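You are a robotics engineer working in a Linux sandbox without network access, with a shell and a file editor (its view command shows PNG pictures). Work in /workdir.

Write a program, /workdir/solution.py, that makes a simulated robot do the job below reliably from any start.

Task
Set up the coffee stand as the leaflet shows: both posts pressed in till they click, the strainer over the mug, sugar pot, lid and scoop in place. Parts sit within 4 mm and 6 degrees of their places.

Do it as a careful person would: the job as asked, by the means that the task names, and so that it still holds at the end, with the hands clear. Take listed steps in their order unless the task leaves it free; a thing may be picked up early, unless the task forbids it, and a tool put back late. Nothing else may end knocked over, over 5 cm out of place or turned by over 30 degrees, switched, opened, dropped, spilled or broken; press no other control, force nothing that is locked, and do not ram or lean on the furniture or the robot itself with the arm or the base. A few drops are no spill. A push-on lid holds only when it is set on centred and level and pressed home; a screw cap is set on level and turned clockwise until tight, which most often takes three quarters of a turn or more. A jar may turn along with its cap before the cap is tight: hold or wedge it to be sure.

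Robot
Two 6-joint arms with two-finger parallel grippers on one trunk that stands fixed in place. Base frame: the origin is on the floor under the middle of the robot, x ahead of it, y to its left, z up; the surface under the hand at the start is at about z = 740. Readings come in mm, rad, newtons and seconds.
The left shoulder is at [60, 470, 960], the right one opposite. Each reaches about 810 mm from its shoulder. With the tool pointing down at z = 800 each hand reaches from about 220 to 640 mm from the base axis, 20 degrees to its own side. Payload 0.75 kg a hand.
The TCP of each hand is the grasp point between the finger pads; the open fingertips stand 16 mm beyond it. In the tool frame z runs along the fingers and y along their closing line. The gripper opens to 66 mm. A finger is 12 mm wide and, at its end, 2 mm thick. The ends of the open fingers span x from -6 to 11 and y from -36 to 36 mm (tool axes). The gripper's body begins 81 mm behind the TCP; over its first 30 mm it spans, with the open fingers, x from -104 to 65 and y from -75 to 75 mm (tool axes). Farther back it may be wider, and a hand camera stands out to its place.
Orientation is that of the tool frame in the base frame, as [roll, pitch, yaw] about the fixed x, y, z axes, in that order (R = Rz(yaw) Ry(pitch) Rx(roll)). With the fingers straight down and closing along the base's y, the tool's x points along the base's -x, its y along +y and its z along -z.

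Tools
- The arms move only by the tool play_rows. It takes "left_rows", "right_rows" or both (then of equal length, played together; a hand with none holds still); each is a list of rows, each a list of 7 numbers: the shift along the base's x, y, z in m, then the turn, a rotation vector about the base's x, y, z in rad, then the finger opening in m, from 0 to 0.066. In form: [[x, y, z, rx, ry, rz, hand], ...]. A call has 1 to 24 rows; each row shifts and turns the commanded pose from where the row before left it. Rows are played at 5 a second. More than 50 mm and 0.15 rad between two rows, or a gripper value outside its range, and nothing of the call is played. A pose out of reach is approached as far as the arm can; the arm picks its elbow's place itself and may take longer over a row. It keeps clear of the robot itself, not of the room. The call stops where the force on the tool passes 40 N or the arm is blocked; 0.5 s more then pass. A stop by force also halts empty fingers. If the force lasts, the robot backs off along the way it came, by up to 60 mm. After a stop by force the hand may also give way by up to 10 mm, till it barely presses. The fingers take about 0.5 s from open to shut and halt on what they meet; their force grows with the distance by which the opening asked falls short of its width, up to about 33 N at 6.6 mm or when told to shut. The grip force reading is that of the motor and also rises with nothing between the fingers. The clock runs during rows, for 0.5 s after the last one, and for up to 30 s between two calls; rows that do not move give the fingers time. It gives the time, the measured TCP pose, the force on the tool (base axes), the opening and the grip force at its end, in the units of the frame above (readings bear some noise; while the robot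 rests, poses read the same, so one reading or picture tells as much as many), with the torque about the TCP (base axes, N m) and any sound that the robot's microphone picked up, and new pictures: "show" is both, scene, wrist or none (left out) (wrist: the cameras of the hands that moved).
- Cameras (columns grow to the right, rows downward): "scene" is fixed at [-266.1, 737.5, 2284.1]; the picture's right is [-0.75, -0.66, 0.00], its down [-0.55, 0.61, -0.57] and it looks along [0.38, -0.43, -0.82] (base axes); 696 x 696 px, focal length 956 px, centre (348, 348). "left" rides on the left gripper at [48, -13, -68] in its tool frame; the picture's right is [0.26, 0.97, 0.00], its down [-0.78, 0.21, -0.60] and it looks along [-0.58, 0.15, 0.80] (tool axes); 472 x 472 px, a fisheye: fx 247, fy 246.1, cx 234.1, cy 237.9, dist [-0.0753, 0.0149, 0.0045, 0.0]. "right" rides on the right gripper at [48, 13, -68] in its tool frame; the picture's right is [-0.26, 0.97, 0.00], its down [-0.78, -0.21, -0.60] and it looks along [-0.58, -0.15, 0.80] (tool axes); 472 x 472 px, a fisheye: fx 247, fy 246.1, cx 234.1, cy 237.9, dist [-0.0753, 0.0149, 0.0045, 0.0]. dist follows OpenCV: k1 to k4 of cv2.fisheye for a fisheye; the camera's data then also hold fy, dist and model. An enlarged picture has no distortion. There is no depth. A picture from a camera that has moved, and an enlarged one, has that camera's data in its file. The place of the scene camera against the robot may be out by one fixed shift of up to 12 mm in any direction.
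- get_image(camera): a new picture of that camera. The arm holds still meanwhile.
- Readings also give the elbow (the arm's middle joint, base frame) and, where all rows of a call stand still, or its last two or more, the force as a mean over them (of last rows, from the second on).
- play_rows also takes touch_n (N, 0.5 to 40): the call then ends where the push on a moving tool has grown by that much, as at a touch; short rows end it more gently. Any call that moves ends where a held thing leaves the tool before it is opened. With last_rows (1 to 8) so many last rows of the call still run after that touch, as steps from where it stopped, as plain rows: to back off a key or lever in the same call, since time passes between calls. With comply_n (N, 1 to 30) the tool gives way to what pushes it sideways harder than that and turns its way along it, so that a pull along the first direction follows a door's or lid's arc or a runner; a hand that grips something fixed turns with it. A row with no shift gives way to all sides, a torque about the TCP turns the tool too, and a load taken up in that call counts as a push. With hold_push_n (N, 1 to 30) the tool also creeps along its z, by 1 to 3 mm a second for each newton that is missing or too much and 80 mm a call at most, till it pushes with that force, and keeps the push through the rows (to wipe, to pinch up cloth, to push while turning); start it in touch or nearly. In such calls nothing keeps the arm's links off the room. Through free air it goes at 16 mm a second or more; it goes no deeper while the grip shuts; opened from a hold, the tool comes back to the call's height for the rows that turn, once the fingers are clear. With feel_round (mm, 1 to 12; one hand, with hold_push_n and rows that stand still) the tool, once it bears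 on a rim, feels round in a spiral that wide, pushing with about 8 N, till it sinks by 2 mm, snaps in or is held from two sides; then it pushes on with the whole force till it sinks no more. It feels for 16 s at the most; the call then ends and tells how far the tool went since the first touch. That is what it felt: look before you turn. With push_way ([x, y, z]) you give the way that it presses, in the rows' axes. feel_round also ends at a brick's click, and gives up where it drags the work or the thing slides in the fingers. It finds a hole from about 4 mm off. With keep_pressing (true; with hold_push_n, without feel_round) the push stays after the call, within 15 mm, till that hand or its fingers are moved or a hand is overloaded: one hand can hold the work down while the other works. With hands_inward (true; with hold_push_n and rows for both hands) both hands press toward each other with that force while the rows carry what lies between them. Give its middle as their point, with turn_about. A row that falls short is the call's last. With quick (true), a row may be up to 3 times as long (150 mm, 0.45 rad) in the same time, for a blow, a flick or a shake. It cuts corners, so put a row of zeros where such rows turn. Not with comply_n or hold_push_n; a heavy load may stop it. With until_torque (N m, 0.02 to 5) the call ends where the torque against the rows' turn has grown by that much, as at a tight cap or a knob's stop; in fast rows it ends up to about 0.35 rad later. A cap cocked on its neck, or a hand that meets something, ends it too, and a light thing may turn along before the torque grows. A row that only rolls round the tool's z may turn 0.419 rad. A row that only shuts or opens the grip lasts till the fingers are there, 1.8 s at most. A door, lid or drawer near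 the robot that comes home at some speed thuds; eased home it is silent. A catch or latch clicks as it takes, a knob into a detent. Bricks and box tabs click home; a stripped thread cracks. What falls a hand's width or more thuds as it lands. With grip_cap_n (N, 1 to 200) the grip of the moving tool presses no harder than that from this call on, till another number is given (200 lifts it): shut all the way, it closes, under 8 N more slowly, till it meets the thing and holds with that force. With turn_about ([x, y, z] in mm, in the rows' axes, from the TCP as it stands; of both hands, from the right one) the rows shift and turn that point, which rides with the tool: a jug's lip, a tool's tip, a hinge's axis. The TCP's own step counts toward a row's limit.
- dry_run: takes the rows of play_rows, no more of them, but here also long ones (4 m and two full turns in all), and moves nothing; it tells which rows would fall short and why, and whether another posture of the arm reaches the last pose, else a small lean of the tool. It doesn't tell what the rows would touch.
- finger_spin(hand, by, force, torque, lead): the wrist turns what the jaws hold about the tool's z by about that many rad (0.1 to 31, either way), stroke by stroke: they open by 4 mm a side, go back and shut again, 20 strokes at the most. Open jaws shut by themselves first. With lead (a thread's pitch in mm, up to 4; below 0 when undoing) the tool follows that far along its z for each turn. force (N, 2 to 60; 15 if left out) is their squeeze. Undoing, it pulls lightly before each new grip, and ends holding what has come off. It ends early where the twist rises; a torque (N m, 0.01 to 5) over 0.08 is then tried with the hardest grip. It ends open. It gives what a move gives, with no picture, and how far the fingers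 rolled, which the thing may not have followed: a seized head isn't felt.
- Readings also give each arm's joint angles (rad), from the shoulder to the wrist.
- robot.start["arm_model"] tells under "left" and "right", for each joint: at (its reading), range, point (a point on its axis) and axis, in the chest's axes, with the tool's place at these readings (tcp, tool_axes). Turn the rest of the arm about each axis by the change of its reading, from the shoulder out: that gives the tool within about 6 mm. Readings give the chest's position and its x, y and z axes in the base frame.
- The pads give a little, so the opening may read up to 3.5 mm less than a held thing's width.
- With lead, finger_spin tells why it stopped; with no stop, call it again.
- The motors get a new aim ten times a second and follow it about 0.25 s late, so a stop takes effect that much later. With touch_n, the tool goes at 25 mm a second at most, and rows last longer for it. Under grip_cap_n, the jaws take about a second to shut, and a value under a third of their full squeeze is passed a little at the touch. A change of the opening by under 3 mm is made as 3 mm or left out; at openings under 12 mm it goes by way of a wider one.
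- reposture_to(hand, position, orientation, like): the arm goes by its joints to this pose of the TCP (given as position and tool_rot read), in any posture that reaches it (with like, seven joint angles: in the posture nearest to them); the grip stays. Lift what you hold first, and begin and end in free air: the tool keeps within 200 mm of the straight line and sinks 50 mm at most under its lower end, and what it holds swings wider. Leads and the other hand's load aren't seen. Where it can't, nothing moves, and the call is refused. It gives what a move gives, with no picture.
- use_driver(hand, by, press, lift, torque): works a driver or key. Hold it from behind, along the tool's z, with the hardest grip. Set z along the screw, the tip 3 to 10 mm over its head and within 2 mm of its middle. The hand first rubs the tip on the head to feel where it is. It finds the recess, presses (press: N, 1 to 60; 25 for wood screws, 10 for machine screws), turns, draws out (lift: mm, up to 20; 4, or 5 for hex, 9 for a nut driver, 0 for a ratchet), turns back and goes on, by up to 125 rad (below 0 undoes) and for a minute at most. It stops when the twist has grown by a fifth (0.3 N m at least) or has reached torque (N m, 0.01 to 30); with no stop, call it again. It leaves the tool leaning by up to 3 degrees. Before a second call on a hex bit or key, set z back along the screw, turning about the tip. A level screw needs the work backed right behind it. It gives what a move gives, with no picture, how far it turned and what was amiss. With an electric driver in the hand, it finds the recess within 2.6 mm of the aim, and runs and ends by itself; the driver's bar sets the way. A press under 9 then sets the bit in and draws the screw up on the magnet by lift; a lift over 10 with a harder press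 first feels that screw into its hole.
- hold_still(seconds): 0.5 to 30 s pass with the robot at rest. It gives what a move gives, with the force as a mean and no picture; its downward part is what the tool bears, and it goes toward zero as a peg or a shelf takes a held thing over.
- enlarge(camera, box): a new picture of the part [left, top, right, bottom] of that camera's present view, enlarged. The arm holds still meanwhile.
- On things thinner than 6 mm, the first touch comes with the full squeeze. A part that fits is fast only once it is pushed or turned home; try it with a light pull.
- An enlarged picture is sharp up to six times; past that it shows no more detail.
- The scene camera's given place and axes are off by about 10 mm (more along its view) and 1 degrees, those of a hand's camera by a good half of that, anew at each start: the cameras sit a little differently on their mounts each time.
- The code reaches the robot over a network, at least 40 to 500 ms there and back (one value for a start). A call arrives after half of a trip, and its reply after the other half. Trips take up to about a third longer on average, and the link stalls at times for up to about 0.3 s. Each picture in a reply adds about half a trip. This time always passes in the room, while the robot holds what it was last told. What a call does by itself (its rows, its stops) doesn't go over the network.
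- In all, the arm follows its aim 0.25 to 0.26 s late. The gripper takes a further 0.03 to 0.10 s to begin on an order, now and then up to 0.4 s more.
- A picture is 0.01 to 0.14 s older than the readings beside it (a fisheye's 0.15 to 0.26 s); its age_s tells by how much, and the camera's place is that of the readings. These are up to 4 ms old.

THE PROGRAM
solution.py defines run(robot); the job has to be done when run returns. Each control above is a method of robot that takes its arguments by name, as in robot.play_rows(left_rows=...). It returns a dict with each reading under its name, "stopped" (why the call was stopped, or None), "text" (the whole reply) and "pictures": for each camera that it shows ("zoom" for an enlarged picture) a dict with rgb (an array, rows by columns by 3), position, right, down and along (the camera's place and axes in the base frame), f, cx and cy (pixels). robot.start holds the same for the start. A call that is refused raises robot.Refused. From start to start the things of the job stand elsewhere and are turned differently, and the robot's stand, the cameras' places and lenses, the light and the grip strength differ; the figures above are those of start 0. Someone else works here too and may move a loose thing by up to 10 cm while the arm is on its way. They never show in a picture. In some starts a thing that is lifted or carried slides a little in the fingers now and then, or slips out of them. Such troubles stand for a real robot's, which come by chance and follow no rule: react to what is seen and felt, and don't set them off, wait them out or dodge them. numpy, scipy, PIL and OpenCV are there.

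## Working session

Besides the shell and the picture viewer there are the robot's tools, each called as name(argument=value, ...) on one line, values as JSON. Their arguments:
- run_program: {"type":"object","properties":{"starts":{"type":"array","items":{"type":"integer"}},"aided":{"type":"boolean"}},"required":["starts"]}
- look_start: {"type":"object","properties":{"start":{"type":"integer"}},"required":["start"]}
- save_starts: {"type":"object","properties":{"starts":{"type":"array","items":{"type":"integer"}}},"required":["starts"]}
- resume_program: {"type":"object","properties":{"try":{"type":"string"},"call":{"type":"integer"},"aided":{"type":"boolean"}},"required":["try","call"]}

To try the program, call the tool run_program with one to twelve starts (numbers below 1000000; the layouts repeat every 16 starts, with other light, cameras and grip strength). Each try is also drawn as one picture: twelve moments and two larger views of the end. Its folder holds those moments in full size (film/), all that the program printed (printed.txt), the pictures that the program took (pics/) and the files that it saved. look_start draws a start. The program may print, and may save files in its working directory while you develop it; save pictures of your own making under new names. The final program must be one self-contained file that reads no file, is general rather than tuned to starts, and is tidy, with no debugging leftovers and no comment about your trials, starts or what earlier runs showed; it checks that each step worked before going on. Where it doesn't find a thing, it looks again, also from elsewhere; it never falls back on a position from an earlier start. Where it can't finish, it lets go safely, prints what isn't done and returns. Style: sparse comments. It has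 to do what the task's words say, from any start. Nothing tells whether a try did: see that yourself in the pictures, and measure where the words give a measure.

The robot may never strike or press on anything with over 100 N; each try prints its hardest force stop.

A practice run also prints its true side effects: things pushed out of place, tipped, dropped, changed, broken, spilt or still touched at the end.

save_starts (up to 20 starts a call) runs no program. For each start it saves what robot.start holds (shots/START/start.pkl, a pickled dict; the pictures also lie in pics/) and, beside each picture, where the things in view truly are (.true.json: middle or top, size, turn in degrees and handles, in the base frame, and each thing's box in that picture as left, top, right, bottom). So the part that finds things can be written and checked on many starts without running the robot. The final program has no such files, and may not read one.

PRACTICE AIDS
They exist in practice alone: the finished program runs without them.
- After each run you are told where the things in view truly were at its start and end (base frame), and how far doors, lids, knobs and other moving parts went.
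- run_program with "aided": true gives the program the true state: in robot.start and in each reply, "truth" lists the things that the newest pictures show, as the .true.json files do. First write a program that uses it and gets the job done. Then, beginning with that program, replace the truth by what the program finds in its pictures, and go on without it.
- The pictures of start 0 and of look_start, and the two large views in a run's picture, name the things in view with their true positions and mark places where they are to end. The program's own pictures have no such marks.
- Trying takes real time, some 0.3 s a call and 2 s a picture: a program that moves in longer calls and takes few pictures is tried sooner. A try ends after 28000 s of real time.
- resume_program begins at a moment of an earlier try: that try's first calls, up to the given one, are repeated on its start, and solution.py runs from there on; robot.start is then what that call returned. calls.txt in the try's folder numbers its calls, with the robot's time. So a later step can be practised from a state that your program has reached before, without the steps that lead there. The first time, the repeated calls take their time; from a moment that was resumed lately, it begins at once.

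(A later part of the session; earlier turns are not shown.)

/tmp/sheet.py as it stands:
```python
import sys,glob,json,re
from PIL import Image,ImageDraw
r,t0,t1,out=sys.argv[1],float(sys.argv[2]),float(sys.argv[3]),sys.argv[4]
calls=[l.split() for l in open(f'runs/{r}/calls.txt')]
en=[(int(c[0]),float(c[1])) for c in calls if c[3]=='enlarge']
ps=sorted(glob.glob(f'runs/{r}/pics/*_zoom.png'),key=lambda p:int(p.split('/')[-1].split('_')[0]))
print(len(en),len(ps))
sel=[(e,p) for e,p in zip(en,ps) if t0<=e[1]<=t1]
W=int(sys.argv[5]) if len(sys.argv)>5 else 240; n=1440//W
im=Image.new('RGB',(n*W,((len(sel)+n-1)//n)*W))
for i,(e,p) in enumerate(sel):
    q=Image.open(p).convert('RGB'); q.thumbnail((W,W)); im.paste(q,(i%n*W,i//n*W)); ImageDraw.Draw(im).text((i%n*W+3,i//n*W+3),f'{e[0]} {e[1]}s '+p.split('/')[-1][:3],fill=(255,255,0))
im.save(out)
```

```bash
cd /workdir && sed -n 1917,2515p solution.py
```

```text
# ---------------------------------------------------------------- the job

# Where the left hand stands to look over the table: x, y, z, heading, lean and roll. The right one mirrors it.
LOOKOUTS = [(300, 400, 1070, 0, -5, 0), (510, 390, 1040, -25, 5, 25), (450, 150, 1020, -20, 0, -10), (270, 130, 1040, -45, -8, 10)]
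FURTHER_LOOKOUTS = [(580, 260, 1000, 10, 15, 0), (540, 520, 1020, -50, 0, 0), (330, 0, 990, -20, 15, 0), (300, 330, 1020, -90, 0, 30)]
# Shifts for new tries at a hole: along the line of sight, where a picture tells least, and across it.
ASIDE = np.array([(0, 0, 0), (0, 0, 0), (-1.6, 0, 0), (1.6, 0, 0), (0, 1.4, 0), (0, -1.4, 0), (-3.3, 0, 0), (3.3, 0, 0),
                  (0, 2.9, 0), (0, -2.9, 0)])


class Stuck(Exception):
    """A step cannot be done."""


class NoRoute(Stuck):
    """No chain of carries leads there, as things stand."""


class Job:
    def __init__(self, robot):
        self.arms = [Arm(robot, side) for side in ("left", "right")]
        self.world = World(self.arms)
        self.shunned, self.troubles = [], {}

    @contextlib.contextmanager
    def attempt(self):
        """Ends at a setback, which the next attempt is to make good."""
        try:
            yield
        except Setback as setback:
            print("Setback:", setback)
            if isinstance(setback, Lost):
                self.forget(setback.thing)

    def lookout(self, arm, place):
        x, y, z, heading, lean, roll = place
        R = rot_z(-arm.sign * heading * DEG) @ rot_y(-lean * DEG) @ DOWN @ rot_z(arm.sign * roll * DEG)
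        return arm.solve(pose(R, (x, -arm.sign * y, z)))

    def finger_view(self, arm):
        return arm.shoot(apply(arm.tool, [p for side in (1, -1) for p in finger_corners(arm.opening, side, -8, 30)]))

    def survey(self):
        """Looks over the table from above, calibrating each camera by its fingers on the way."""
        w, views = self.world, []
        for arm in self.arms * 2:
            if np.abs(arm.q - PARK).max() > 0.1:
                with self.attempt():
                    arm.send([arm.aim + arm.inverse(shifted(arm.read, max(0.0, 1060 - arm.read[2, 3]) * Z)) - arm.q])
                with self.attempt():
                    arm.resync(PARK)
        for arm in self.arms:
            wide, close = [], []
            for k, place in enumerate(LOOKOUTS):
                arm.grip = 30 if k == 1 else OPEN
                arm.go(np.linspace(arm.q, self.lookout(arm, place), 8)[1:], rest=4)
                wide.append(arm.shoot())
                if k < 2:
                    close.append(self.finger_view(arm))
            arm.go(np.linspace(arm.q, PARK, 8)[1:])
            w.balance_white(arm, wide)
            for view in wide + close:
                view.develop()
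            for view in close:
                w.sight_fingers(view)
            views += wide
        w.find_all(views)

    # ------------------------------------------------------------ going and looking

    def park(self, arm):
        if np.abs(arm.q - PARK).max() > 0.1:
            arm.go(find_way(self.world, arm, PARK), rest=0)
            arm.resync(PARK)

    def travel(self, arm, T):
        q = arm.solve(T)
        if not within(q):
            raise Setback("the %s arm cannot reach that far" % arm.side)
        self.park(self.arms[arm is self.arms[0]])
        arm.go(find_way(self.world, arm, q), 30 if arm.held else 40, 4)
        self.world.drift(arm)

    def above(self, arm, T, heights):
        """The first of these heights over T that the arm reaches with room to spare."""
        room = self.world.room()
        for height in heights:
            U = shifted(T, height * Z)
            if np.isfinite(strain(arm, U)) and room.hand_gap(arm, arm.solve(U), arm.grip) > 8:
                return U
        return T

    def frame(self, arm, *clouds, margin=8.0):
        P = np.vstack(clouds)
        return arm.shoot(np.vstack([P + d for d in np.vstack([np.eye(3), -np.eye(3)]) * margin]))

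    def check_scene(self, view, *but):
        """Looks anew for each thing in the view that is not where it was."""
        w = self.world
        for thing in w.known(*but, w.leaflet, w.beaker):
            if not thing.holder and view.inside(view.project(thing.middle), 25) and w.sight(view, thing) is False:
                if thing.quality < 0.3 and not thing.support:
                    w.look_for(thing, [view], thing.middle, 1.3)

    def forget(self, thing):
        """Gives up a thing's place, or the belief that it is in the hand."""
        arm = thing.holder
        if thing.T is not None:
            thing.last = Spot(thing.pose)
        thing.T = thing.holder = thing.support = None
        thing.depth, thing.astray = 0.0, thing in self.world.parts
        if arm:
            arm.held = None
            with contextlib.suppress(Setback):
                arm.set_grip(thing.grip.opening, 3)
                arm.glide(arm.tool @ pose(p=-thing.grip.standoff * Z))

    def stands(self):
        """The free hands' lookouts."""
        return [(arm, arm.tool_at(self.lookout(arm, place))) for arm in self.arms for place in LOOKOUTS + FURTHER_LOOKOUTS
                if not arm.held]

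    def seats(self, thing):
        """The holes and recesses that may have caught a lost part."""
        w, goal = self.world, thing.goal
        seats = [goal] if goal and all(guide.T is not None for guide in goal.guides) else []
        return seats + (w.sockets(w.base, w.block) if thing.kind in (POST, SCOOP) else [])

    def search(self, thing):
        """Looks over the table for a thing whose place is not known. A part has to be seen close up from two sides."""
        w, stands, close = self.world, self.stands(), []
        inquiry = Inquiry(w, thing, self.seats(thing))
        point = apply(thing.last.T, thing.kind.mid) if thing.last else np.array([500, 0, TABLE_Z])
        while stands:
            arm, T = stands.pop(np.argmin([oversight(T, point) for _, T in stands]))
            with self.attempt():
                arm.grip = OPEN
                self.travel(arm, T)
                view = arm.shoot()
                self.check_scene(view)
                if thing not in w.parts:
                    if w.look_for(thing, [view], least=1.2):
                        return
                elif inquiry.consider([view], False):
                    close = [self.frame(arm, apply(inquiry.guess[0], thing.kind.hull), margin=22)] + close[:2]
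                    votes = sorted(inquiry.consider(close, True) + [0, 0])
                    if votes[-2] > (0.3 if len(stands) > 11 else 0.2):
                        thing.astray = True
                        return inquiry.conclude(close)
                    if votes[-1] > 0.3:
                        point = apply(inquiry.guess[0], thing.kind.mid)
        thing.last = None

    def locate(self, *needed):
        """Searches for these things, where they are not known, and for whatever has gone missing."""
        for thing in self.world.things:
            if thing.T is None and (thing.last or thing in needed):
                self.search(thing)
            if thing.T is None and thing in needed:
                raise Stuck("the %s is nowhere to be seen" % thing.name)

    def watch(self, arm, thing, margin):
        """A close look at a thing that is about to be taken."""
        w, before = self.world, thing.T
        view = self.frame(arm, thing.cloud, margin=margin)
        if thing is w.scoop:
            w.turn_over(view, thing)
        seen = w.sight(view, thing, least=0.5 if margin > 5 else 0.35)
        if seen is False and (thing.support or not w.look_for(thing, [view, arm.shoot()], thing.middle, 1.25)):
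            raise Lost(thing)
        if seen and thing.kind.handle and margin > 8:
            w.aim_handle(thing, [view])
        change = between(before, thing.T)
        if thing.snug and margin > 5:
            raise Replan("the %s is in its place after all" % thing.name)
        if norm(change[:3]) > 25 or (thing.kind.fold and norm(change[3:]) > 0.25):
            raise Replan("the %s lies elsewhere" % thing.name)

    def watch_held(self, arm, view):
        """Updates where the held thing sits in the fingers."""
        w, thing = self.world, arm.held
        w.follow_slip(view, thing)
        for slack, least, gate in ((0.15, 0.5, 12), (1.5, 0.5, 30), (12, 0.56, 40)):
            w.slacken(thing, slack * np.array([0.4, 0.08, 0.5, 0.004, 0.015, 0.005]))
            if w.sight(view, thing, least=least, gate=gate) is not False:
                break

    # ------------------------------------------------------------ taking and leaving

    def take(self, thing, leg):
        """Brings the fingers round the thing, guided by the hand's camera, and shuts them."""
        w, arm, grip = self.world, leg.arm, leg.grip
        local = inv(thing.T) @ leg.pick

        def target(back):
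            return thing.T @ local @ pose(p=-back * Z)

        arm.grip = grip.opening
        self.travel(arm, self.above(arm, target(grip.standoff), (80, 55, 30)))
        self.check_scene(arm.shoot(), thing)
        self.watch(arm, thing, 20)
        self.travel(arm, target(grip.standoff))
        self.watch(arm, thing, 8)
        try:
            arm.settle(target(grip.standoff), near=1.5, tilt=0.03)
            arm.glide(target(7), touch_n=24)
            self.watch(arm, thing, 5)
            arm.settle(target(5), near=1.2, tilt=0.05)
            arm.close_in(target(0))
            if headroom(target(0), grip.opening)[0] < -1:  # a tipped hand has room to sink only when half shut
                arm.set_grip(grip.width + 3, 3)
            if norm(between(arm.tool, target(0))[:3]) > 2 or arm.grip < grip.opening:
                arm.close_in(target(-0.5))
            if grip.dip:
                arm.close_in(shifted(target(0), -grip.dip * Z))
            arm.set_grip(0, 5)
            if abs(arm.opening - grip.width + 1) > 4 or arm.opening < 0.3:
                raise Setback("the fingers shut to %.0f mm on the %s" % (arm.opening, thing.name))
        except Setback:
            arm.set_grip(grip.opening, 3)
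            arm.glide(arm.tool @ pose(p=-grip.standoff * Z))
            raise
        if thing.rest is HANGING:
            w.put(w.beaker, flat_pose(*thing.T[:2, 3], TABLE_Z), (1, 1, 1, 0.01, 0.01, 0.01), BEAKER.rests[0], by=arm)
        T = inv(arm.tool) @ thing.T
        T[1, 3] -= (T @ local)[1, 3]
        w.put(thing, T, np.full(6, 1e-3), holder=arm)
        w.slacken(thing, IN_HAND)
        arm.held, arm.width, thing.grip = thing, arm.opening, grip

    def pick(self, thing, leg):
        self.take(thing, leg)
        arm, T, start = leg.arm, leg.arm.tool, Start(thing)
        thing.depth = 0.0
        if start.under:
            arm.glide(shifted(T, start.under * X + 5 * Z), 8)
        arm.glide(shifted(T, start.exit), 8)
        self.watch_held(arm, self.frame(arm, thing.cloud))

    def place(self, thing, leg):
        w, arm, spot = self.world, leg.arm, leg.spot
        twist = inv(spot.T) @ leg.drop @ thing.T

        def target(up):
            return shifted(spot.T @ twist, up * Z) @ inv(thing.T)

        def look(wide=False):
            ring = apply(spot.T, [(x, y, spot.depth) for x in (-40, 40) for y in (-40, 40)])
            low = thing.cloud[thing.cloud[:, 2] < thing.cloud[:, 2].min() + (70 if thing.kind is POST else 110)]
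            view = arm.shoot() if wide else self.frame(arm, low, ring)
            self.watch_held(arm, view)
            for guide in spot.guides:
                if w.sight(view, guide) is False and wide and guide.quality < 0.3 and guide in (w.base, w.block):
                    raise Lost(guide)

        self.travel(arm, self.above(arm, target(spot.lift), (30, 15)))
        if spot.support:
            look(True)
            look()
            if isinstance(spot, Stroke):
                return self.draw(arm, thing, spot, target, look)
            if isinstance(spot, Bridge):
                self.peek(arm, target(spot.lift + 8), 45 * spot.T[:3, 1], look)
            if spot.depth > 20:
                arm.settle(target(spot.depth + 9), thing.T[:3, 3], 1.5)
                look()
            self.insert(arm, thing, spot, target, look)
        else:
            view = arm.shoot()
            self.check_scene(view)
            self.watch_held(arm, self.frame(arm, thing.cloud))
            low = max(-0.5, -headroom(target(0), arm.opening)[0])
            arm.settle(target(low + 4.5), thing.T[:3, 3], 2.0, 0.025)
            arm.close_in(target(low), thing.T[:3, 3])
        self.let_go(arm, spot)

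    def peek(self, arm, T, across, look):
        """Looks from either side of T at what the held thing hides there."""
        room = self.world.room()
        for U in (shifted(T, across), shifted(T, -across)):
            if np.isfinite(strain(arm, U)) and room.hand_gap(arm, arm.solve(U), arm.opening) > 10:
                arm.glide(U, 15, 4)
                look(True)
        arm.glide(T, 15, 0)

    def insert(self, arm, thing, spot, target, look):
        """Lowers the held thing into its spot. Where it stands up on the rim, it is lifted and tried a little aside."""
        def height():
            return thing.pose[2, 3] - spot.T[2, 3]

        entry, tilt = min(spot.depth, 20), 0.012 if thing.kind is YOKE else 0.025
        sight = (thing.pose - arm.tool @ arm.camera)[:2, 3]
        for aside in ASIDE @ rot_z(math.atan2(sight[1], sight[0])).T:
            self.watch_held(arm, self.frame(arm, thing.cloud))
            arm.settle(shifted(target(entry + 9), aside), thing.T[:3, 3], 3.0, tilt)
            look()
            trim = arm.trim.copy()
            for up in (5.5, 3):
                arm.close_in(shifted(target(entry + up), aside), thing.T[:3, 3], 0.7)
            look()
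            foot = thing.T[:3, 3]
            if norm((thing.pose[:3, 3] - spot.T[:3, 3] - aside)[:2]) > 0.9 or height() > entry + 4.2:
                arm.close_in(shifted(target(entry + 1.7), aside), foot, 0.7)
            if height() > entry + 4.2:  # it has touched early, so the arm fell short for no fault of its own
                arm.trim = trim
            else:
                arm.close_in(shifted(target(entry - 5), aside), foot)
            if -2.3 <= height() - entry < -0.9:
                arm.close_in(shifted(target(entry - 9), aside), foot)
            if height() < entry - 2.3:
                down = shifted(target(0), (thing.pose[:3, 3] - spot.T[:3, 3]) * [1, 1, 0])
                arm.follow(arm.line(shifted(down, -1.5 * Z)), 4, 2)
                if height() > 2.2 and thing.kind is STRAINER:
                    arm.close_in(down, foot)
                elif height() > 2.2 and thing.kind is not POST:
                    arm.press(down, foot, -6 * Z)
                if height() < (5.5 if thing.kind in (POST, STRAINER) else 2.8):
                    break
            if thing.fast:
                break
            arm.inch(foot, max(5.0, entry + 9 - height()) * Z)
        else:
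            arm.glide(shifted(arm.tool, 15 * Z))
            raise Setback("the %s does not go in" % thing.name)
        if spot.clicks and not thing.fast:
            self.push_home(arm, thing, down, (11, 16, 22))
        elif spot is thing.goal and thing.kind in (LID, STRAINER):
            self.centre(arm, thing, target, look)
        arm.relax()
        look()

    def centre(self, arm, thing, target, look):
        """Lifts the held thing a little and sets it down anew, till it sits in the middle of its play."""
        for _ in range(3):
            look()
            if not 1.4 < norm((thing.pose - thing.goal.T)[:2, 3]) < 4.8 or thing.quality < 0.6:
                return
            for up, learn in ((5, 0.7), (3, 0), (-1, 0)):
                arm.close_in(target(up), thing.T[:3, 3], learn)

    def push_home(self, arm, post, T, forces):
        """Presses the post in with growing force till it clicks, or slides in the fingers."""
        for force in forces:
            stopped = arm.press(T, post.T[:3, 3], -force * Z)
            if post.fast or stopped or arm.tool[2, 3] < T[2, 3] - 5:
                break

    def draw(self, arm, post, stroke, target, look):
        """Lowers the post's foot behind a thing and pulls that along."""
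        w, thing, foot, way = self.world, stroke.support, post.T[:3, 3], unit(stroke.pull)
        arm.settle(target(10), foot, 2.0, 0.025)
        look()
        for up in (4, 0):
            arm.close_in(target(up), foot, 0.7)
        start = post.pose[:3, 3]
        arm.follow(arm.line(shifted(target(0), stroke.pull)), 5, 3, touch_n=20)
        drawn = max(0.0, (post.pose[:3, 3] - start) @ way - 10)
        w.put(thing, shifted(thing.T, way * drawn), (8, 8, 1, 0.01, 0.01, 0.3), thing.rest, by=arm)
        arm.glide(shifted(arm.tool, 30 * Z - 10 * way), 8)
        w.look_for(thing, [self.frame(arm, thing.cloud, margin=35)], thing.middle, 1.25)

    def let_go(self, arm, spot):
        w, thing = self.world, arm.held
        T, grip = thing.pose, thing.grip
        arm.held = None
        arm.set_grip(grip.opening, 4)
        thing.depth, thing.astray = spot.depth, not spot.support and spot.rest is None
        doubt = np.array([1, 1, 1, 0.03, 0.03, 0.04]) * (1 + 2 * thing.astray)
        w.put(thing, spot.T if thing.fast else T, doubt, spot.rest, support=spot.support, by=arm)
        thing.level()
        arm.glide(arm.tool @ pose(p=-grip.standoff * Z), 8, 4)
        view = self.frame(arm, thing.cloud, margin=25)
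        for guide in spot.guides:
            w.sight(view, guide)
        if spot.support and not thing.fast:
            thing.T = spot.settled(thing.T)
            thing.seat = inv(spot.support.T) @ thing.T
        if thing is w.scoop:
            w.turn_over(view, thing)
        if w.sight(view, thing) is False and not thing.fast:
            raise Lost(thing)

    def press_again(self, post):
        """Presses on the shoulder of a post that stands in its hole but has not clicked."""
        w = self.world
        leg = find_route(w, w.room(post), post, [post.goal], [], self.shunned, pin_grips() + grips_of(POST))
        if not leg:
            raise NoRoute("no hand gets at the post to press it")
        self.shunned.append((leg.arm, leg.pick))
        self.take(post, leg)
        self.push_home(leg.arm, post, shifted(leg.arm.tool, -3 * Z), (13, 19, 25, 31))
        leg.arm.relax()
        self.watch_held(leg.arm, self.frame(leg.arm, post.cloud))
        self.let_go(leg.arm, post.goal)

    # ------------------------------------------------------------ routes

    def stops(self, thing, room):
        """Where the thing may wait between two grips."""
        w, upset = self.world, thing.astray and thing.rest is None
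        stops = table_spots(w, thing, room, thing.kind.rests + thing.kind.falls * upset)
        if thing.kind is STRAINER and w.beaker.T is not None:
            stops += Spot(pose(p=BEAKER_TOP * Z), w.beaker, SOCK).turns(0)
        if thing.kind is POST:
            stops += w.sockets(w.base, w.block)
        if thing.kind is SCOOP:
            stops += [turn for spot in w.sockets(w.base, w.block) for turn in spot.turns(0.5)[::2]]
        return stops

    def plan(self, thing, goals, without=()):
        """The first leg of a route to one of the goals, or None."""
        room = self.world.room(thing, *without)
        route = functools.partial(find_route, self.world, room, thing, shunned=self.shunned)
        leg = route(goals, [])
        if not goals or (leg and leg.cost < REGRIP + 0.3 + min(goal.toll for goal in goals)):
            return leg
        stops = self.stops(thing, room)
        if thing.kind.fold == 1 and thing.goal in goals:
            stops += thing.goal.turns(0)
        upset = thing.astray and thing.goal in goals and tilt_of(thing.pose) > 100 * DEG
        brinks = table_spots(self.world, thing, room, thing.kind.brinks * upset)
        for gap in (2.5, -3) if thing.tight or thing.holder else (2.5,):
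            leg = route(goals, stops, least_gap=gap) or leg or (route(brinks, stops, least_gap=gap) if brinks else None)
            if leg:
                return leg
        return None

    def carry(self, thing, goals):
        """Takes the thing to one of the goals, by as many legs and new tries as that needs."""
        for tried in range(16):
            with self.attempt():
                self.locate(thing, *(guide for goal in goals for guide in goal.guides))
                if thing.fast or (tried and any(goal.holds(thing) for goal in goals)):
                    return
                leg, held = self.plan(thing, goals), bool(thing.holder)
                if not leg:
                    raise NoRoute("no hand can bring the %s there" % thing.name)
                try:
                    (self.place if held else self.pick)(thing, leg)
                except Setback as setback:
                    if not isinstance(setback, (Replan, Lost)):
                        self.shunned.append((leg.arm, leg.drop if held else leg.pick))
                    raise
                if held and leg.spot in goals:
                    self.shunned += [(leg.arm, leg.drop)] * (leg.spot is thing.goal and not thing.snug)
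                    return
        raise Stuck("the %s did not get there" % thing.name)

    def places_aside(self, other, leg):
        """The stops at which the other thing leaves the leg's route free."""
        return [spot for spot in self.stops(other, self.world.room(other)) if leg.passes(apply(spot.T, other.kind.cloud))]

    def make_room(self, thing):
        """Moves one or two other loose parts aside, if that opens a route for the thing."""
        ends = thing.middle, thing.goal.T[:3, 3]
        gaps = {part: min(norm((part.middle - end)[:2]) for end in ends) for part in self.world.parts
                if part is not thing and part.T is not None and not part.done and not part.fast}
        loose = sorted((part for part in gaps if gaps[part] < 320), key=gaps.get)[:4]
        if not loose or not self.plan(thing, [thing.goal], loose):
            return False
        for group in [*itertools.combinations(loose, 1), *itertools.combinations(loose, 2)]:
            leg = self.plan(thing, [thing.goal], group)
            for other in group if leg else ():
                places = self.places_aside(other, leg) if not leg.passes(other.cloud) else []
                if places and self.plan(other, places):
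                    self.carry(other, places)
                    return True
        return False

    def rake(self, thing):
        """Draws a thing that no hand can take into reach, with a loose post for a rake."""
        w = self.world
        if thing.cloud[:, 2].min() > TABLE_Z + 5 or self.plan(thing, self.stops(thing, w.room(thing))):
            return False
        goals = strokes(w, thing)
        legs = {post: self.plan(post, goals) for post in w.posts if post is not thing and post.T is not None and not post.fast}
        post = min(filter(legs.get, legs), key=lambda post: legs[post].cost, default=None)
        if post:
            self.carry(post, goals)
            leg = self.plan(thing, [thing.goal])
            self.carry(post, (leg and self.places_aside(post, leg)) or w.sockets(w.block, w.base))
        return bool(post)

    def open_route(self, thing):
        """Moves other parts aside, failing that lets the hand pass closer, and failing that rakes."""
        if self.make_room(thing):
            return True
        tight, thing.tight = thing.tight, True
        return not tight or self.rake(thing)

    def set_down(self):
        """Frees the hands: to a proper stop if they can, else onto whatever lies below."""
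        for arm in self.arms:
            if arm.held:
                with contextlib.suppress(Stuck):
                    self.carry(arm.held, self.stops(arm.held, self.world.room()))
            if arm.held:
                room, P = self.world.room(), arm.held.cloud
                drop = (P[:, 2] - np.maximum(room.heights[room.cells(P)], TABLE_Z)).min()
                with self.attempt():
                    arm.glide(shifted(arm.tool, -max(0, min(drop, *headroom(arm.tool, arm.opening))) * Z), 8)
            if arm.held:
                self.forget(arm.held)

    # ------------------------------------------------------------ the steps

    def steps(self):
        """The leaflet's steps, as a part and its goal."""
        w, floor, left = self.world, BASE_TOP - RECESS, self.arms[0].shoulder
        yield w.mug, Spot(flat_pose(*MUG_SPOT, floor), w.base, RECESS)
        yield w.pot, Spot(flat_pose(*POT_SPOT, floor), w.base, RECESS)
        yield w.lid, Spot(flat_pose(0, 0, POT_TOP - LID_PLUG), w.pot, LID_PLUG)
        yield w.scoop, Spot(flat_pose(*SCOOP_SPOT, BASE_TOP - SCOOP_HOLE), w.base, SCOOP_HOLE)
        self.locate(w.base)
        holes, posts = [Spot(flat_pose(*hole, BASE_TOP - PEG), w.base, PEG, clicks=True) for hole in POST_SPOTS], list(w.posts)
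        for hole in sorted(holes, key=lambda hole: -norm(hole.T[:3, 3] - left)):
            posts.sort(key=lambda post: (not hole.holds(post, 8), any(other.holds(post, 8) for other in holes),
                                         np.inf if post.T is None else norm(post.middle - left)))
            yield posts.pop(0), hole
        yield w.yoke, Bridge(w.base, w.posts)
        yield w.strainer, Cradle(w.base, w.yoke)

    def finish(self, thing):
        """Works at one step till the part is seen in its place."""
        thing.checked = False
        for tried in range(8):
            with self.attempt():
                self.locate(thing, *thing.goal.guides)
                if thing.snug or (thing.done and tried > 2):
                    break
                try:
                    if thing.goal.clicks and not thing.fast and thing.goal.holds(thing, 6):
                        self.press_again(thing)
                    else:
                        self.carry(thing, [thing.goal])
                except NoRoute:
                    if thing.holder:
                        self.set_down()
                    elif not self.open_route(thing):
                        raise
        if not thing.done:
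            raise Stuck("it would not stay in its place")
        thing.checked = True

    def inspect(self):
        """Looks at the stand with each hand, and gives up the place of a part that neither sees there."""
        w = self.world
        misses = {part: 0 for part in w.parts if part.done}
        for arm in self.arms if misses else ():
            with self.attempt():
                arm.grip = OPEN
                self.travel(arm, min((T for other, T in self.stands() if other is arm), key=lambda T: oversight(T, w.base.middle)))
                view = self.frame(arm, w.base.cloud, *(part.cloud for part in misses), margin=15)
                w.sight(view, w.base)
                for part in misses:
                    seen = w.sight(view, part)
                    misses[part] += -1 if seen else seen is False and part.quality < 0.3
        for part in misses:
            if misses[part] > 0:
                self.forget(part)

    def work(self):
        self.survey()
        for _ in range(3):
            for thing, goal in self.steps():
                thing.goal = goal
                ready = all(guide.fast or guide.goal.holds(guide, 6) for guide in goal.guides if guide.goal)
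                if ready and not thing.done and not any(part.support is thing for part in self.world.parts if thing.T is not None):
                    try:
                        self.finish(thing)
                    except Stuck as stuck:
                        self.troubles[thing] = stuck
                        self.set_down()
            self.inspect()
            if all(part.done for part in self.world.parts):
                return

    def withdraw(self):
        self.set_down()
        for arm in self.arms * 2:
            with self.attempt():
                self.park(arm)


def oversight(T, point):
    """How far a point lies from the middle of what a hand at the lookout T sees."""
    return norm((apply(T, (-80, 0, 280)) - point)[:2])


def run(robot):
    job = Job(robot)
    try:
        job.work()
    except (Setback, Stuck, ArithmeticError, ValueError) as trouble:
        print("Stopped:", trouble)
    job.withdraw()
    for part in job.world.parts:
        if not part.done:
            print("Not done: the %s (%s)" % (part.name, job.troubles.get(part, "it was not seen in its place")))
```

```bash
cd /workdir && python3 /tmp/sheet.py 032_start259 60 150 /tmp/a.png 240; awk '{print $1,$2,$4}' runs/032_start258/calls.txt | awk 'NR>1{d=$2-p; if(d>9) print $0, d} {p=$2}'
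```

```text
157 157
27 64.2 play_rows 22.1
163 328.1 play_rows 17
184 373.8 play_rows 12.6
192 395.0 play_rows 11.4
210 435.2 play_rows 10
341 668.2 play_rows 10.8
```

View /tmp/a.png

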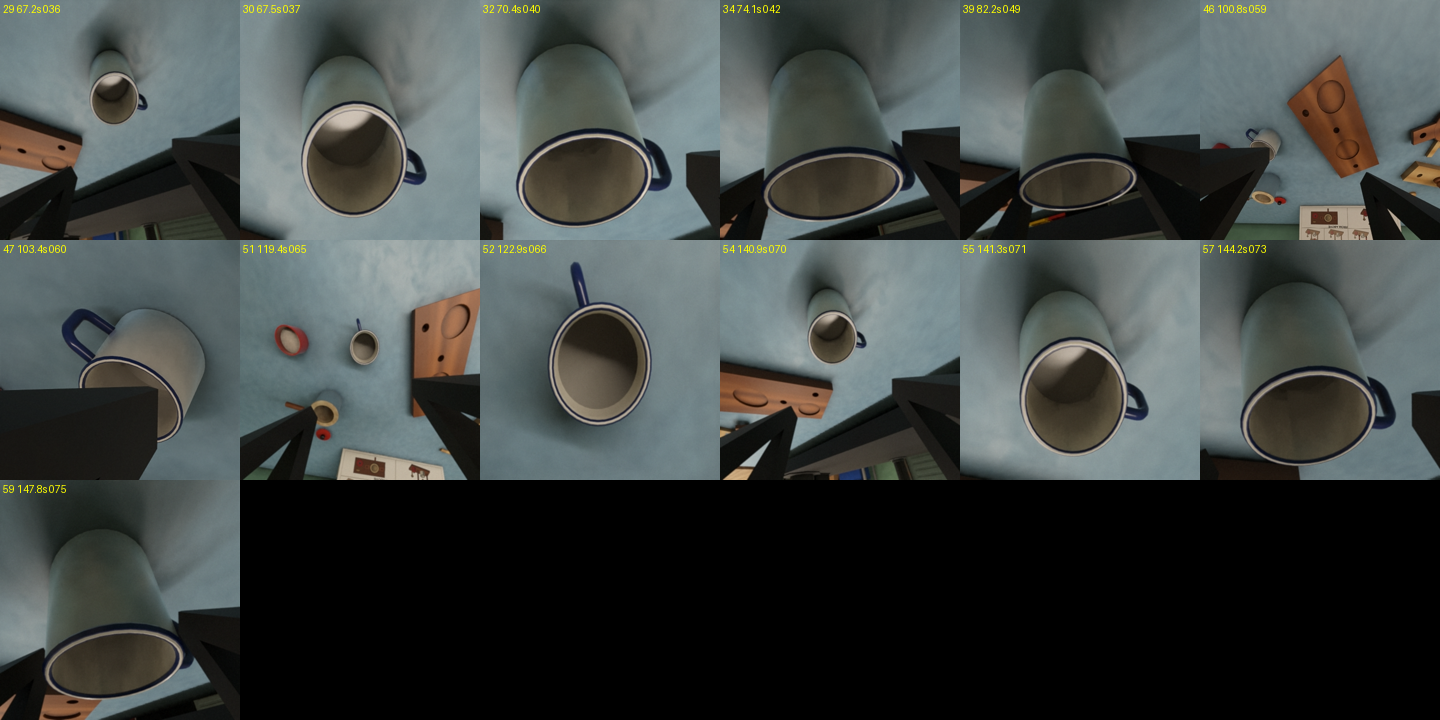

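View /workdir/runs/032_start258/film.png

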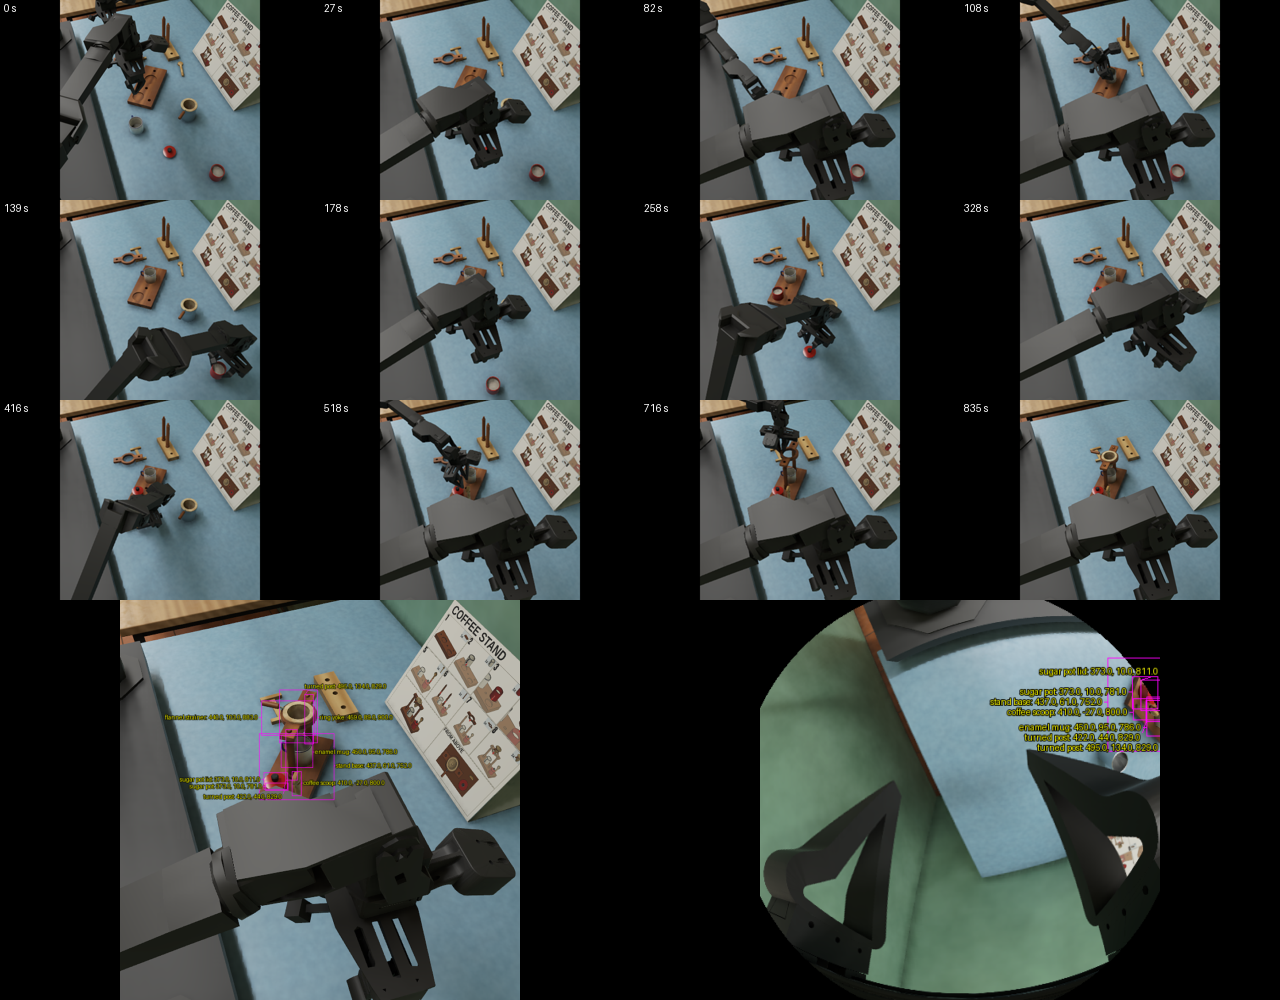

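```bash
cd /workdir && python3 /tmp/sheet.py 032_start258 590 720 /tmp/b.png 206
```

```text
166 166
```

View /tmp/b.png

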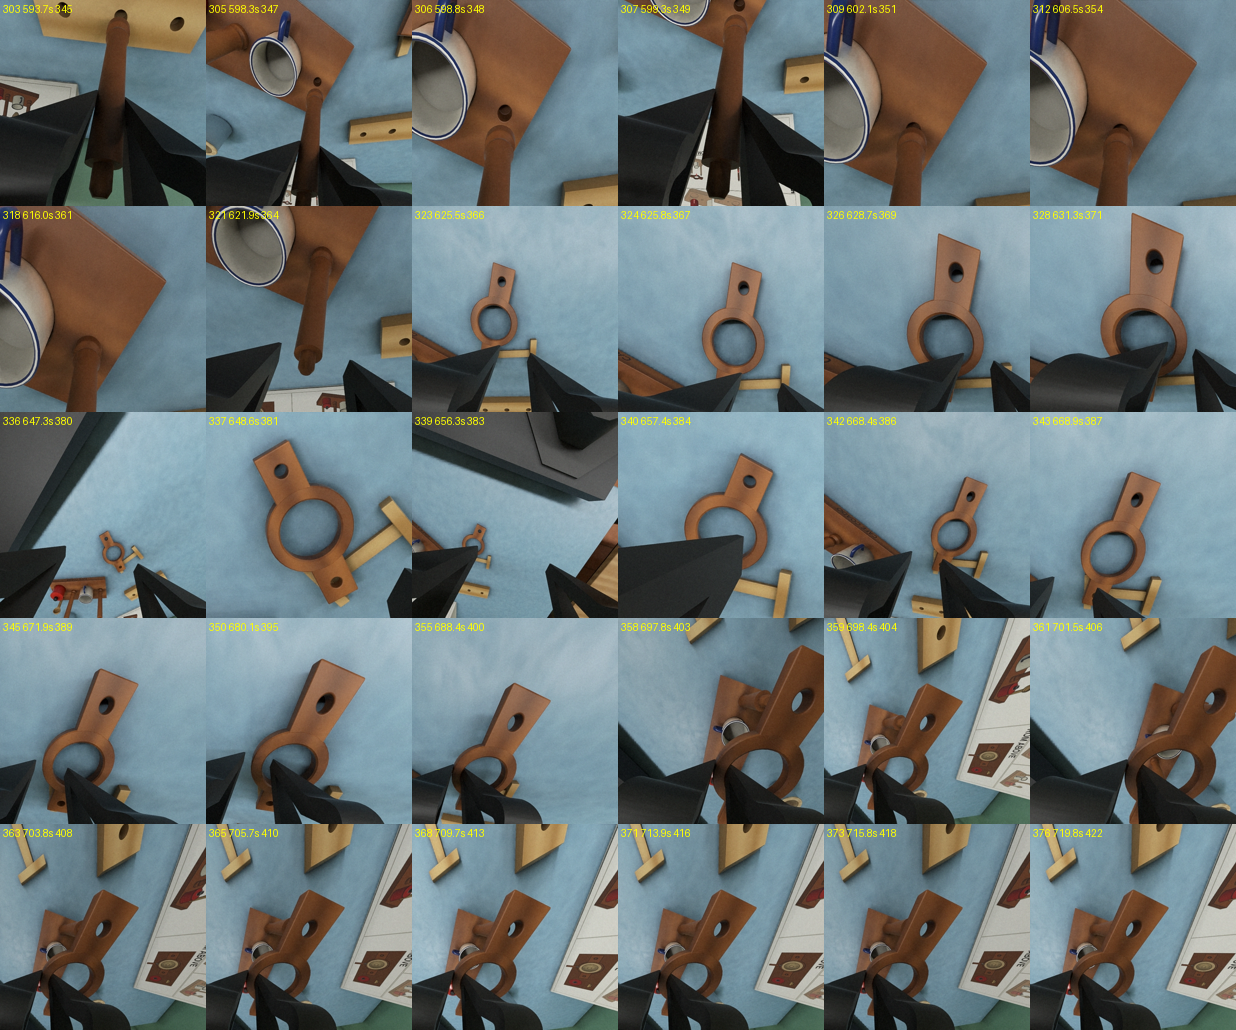

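```bash
cd /workdir && sed -n 326,338p runs/032_start258/calls.txt; echo; sed -n 345,357p runs/032_start258/calls.txt; echo; cmp solution.py runs/032_start258/solution.py && echo "solution.py is the version that was tried"; python3 -m py_compile solution.py && echo compiles; grep -nE "open\(|pickle|truth|np\.load|imread|imwrite|\.save\(" solution.py; rm -rf __pycache__
```

```text
326 628.7 s enlarge
327 631.1 s play_rows
328 631.3 s enlarge
329 633.2 s play_rows
330 635.1 s play_rows
331 637.2 s play_rows
332 640.0 s play_rows
333 641.4 s play_rows
334 643.7 s play_rows
335 647.1 s play_rows
336 647.3 s enlarge
337 648.6 s enlarge
338 656.1 s play_rows

345 671.9 s enlarge
346 673.7 s play_rows
347 675.4 s play_rows
348 677.0 s play_rows
349 679.9 s play_rows
350 680.1 s enlarge
351 682.0 s play_rows
352 683.9 s play_rows
353 685.8 s play_rows
354 688.3 s play_rows
355 688.4 s enlarge
356 695.4 s play_rows
357 697.5 s play_rows

solution.py is the version that was tried
compiles
```

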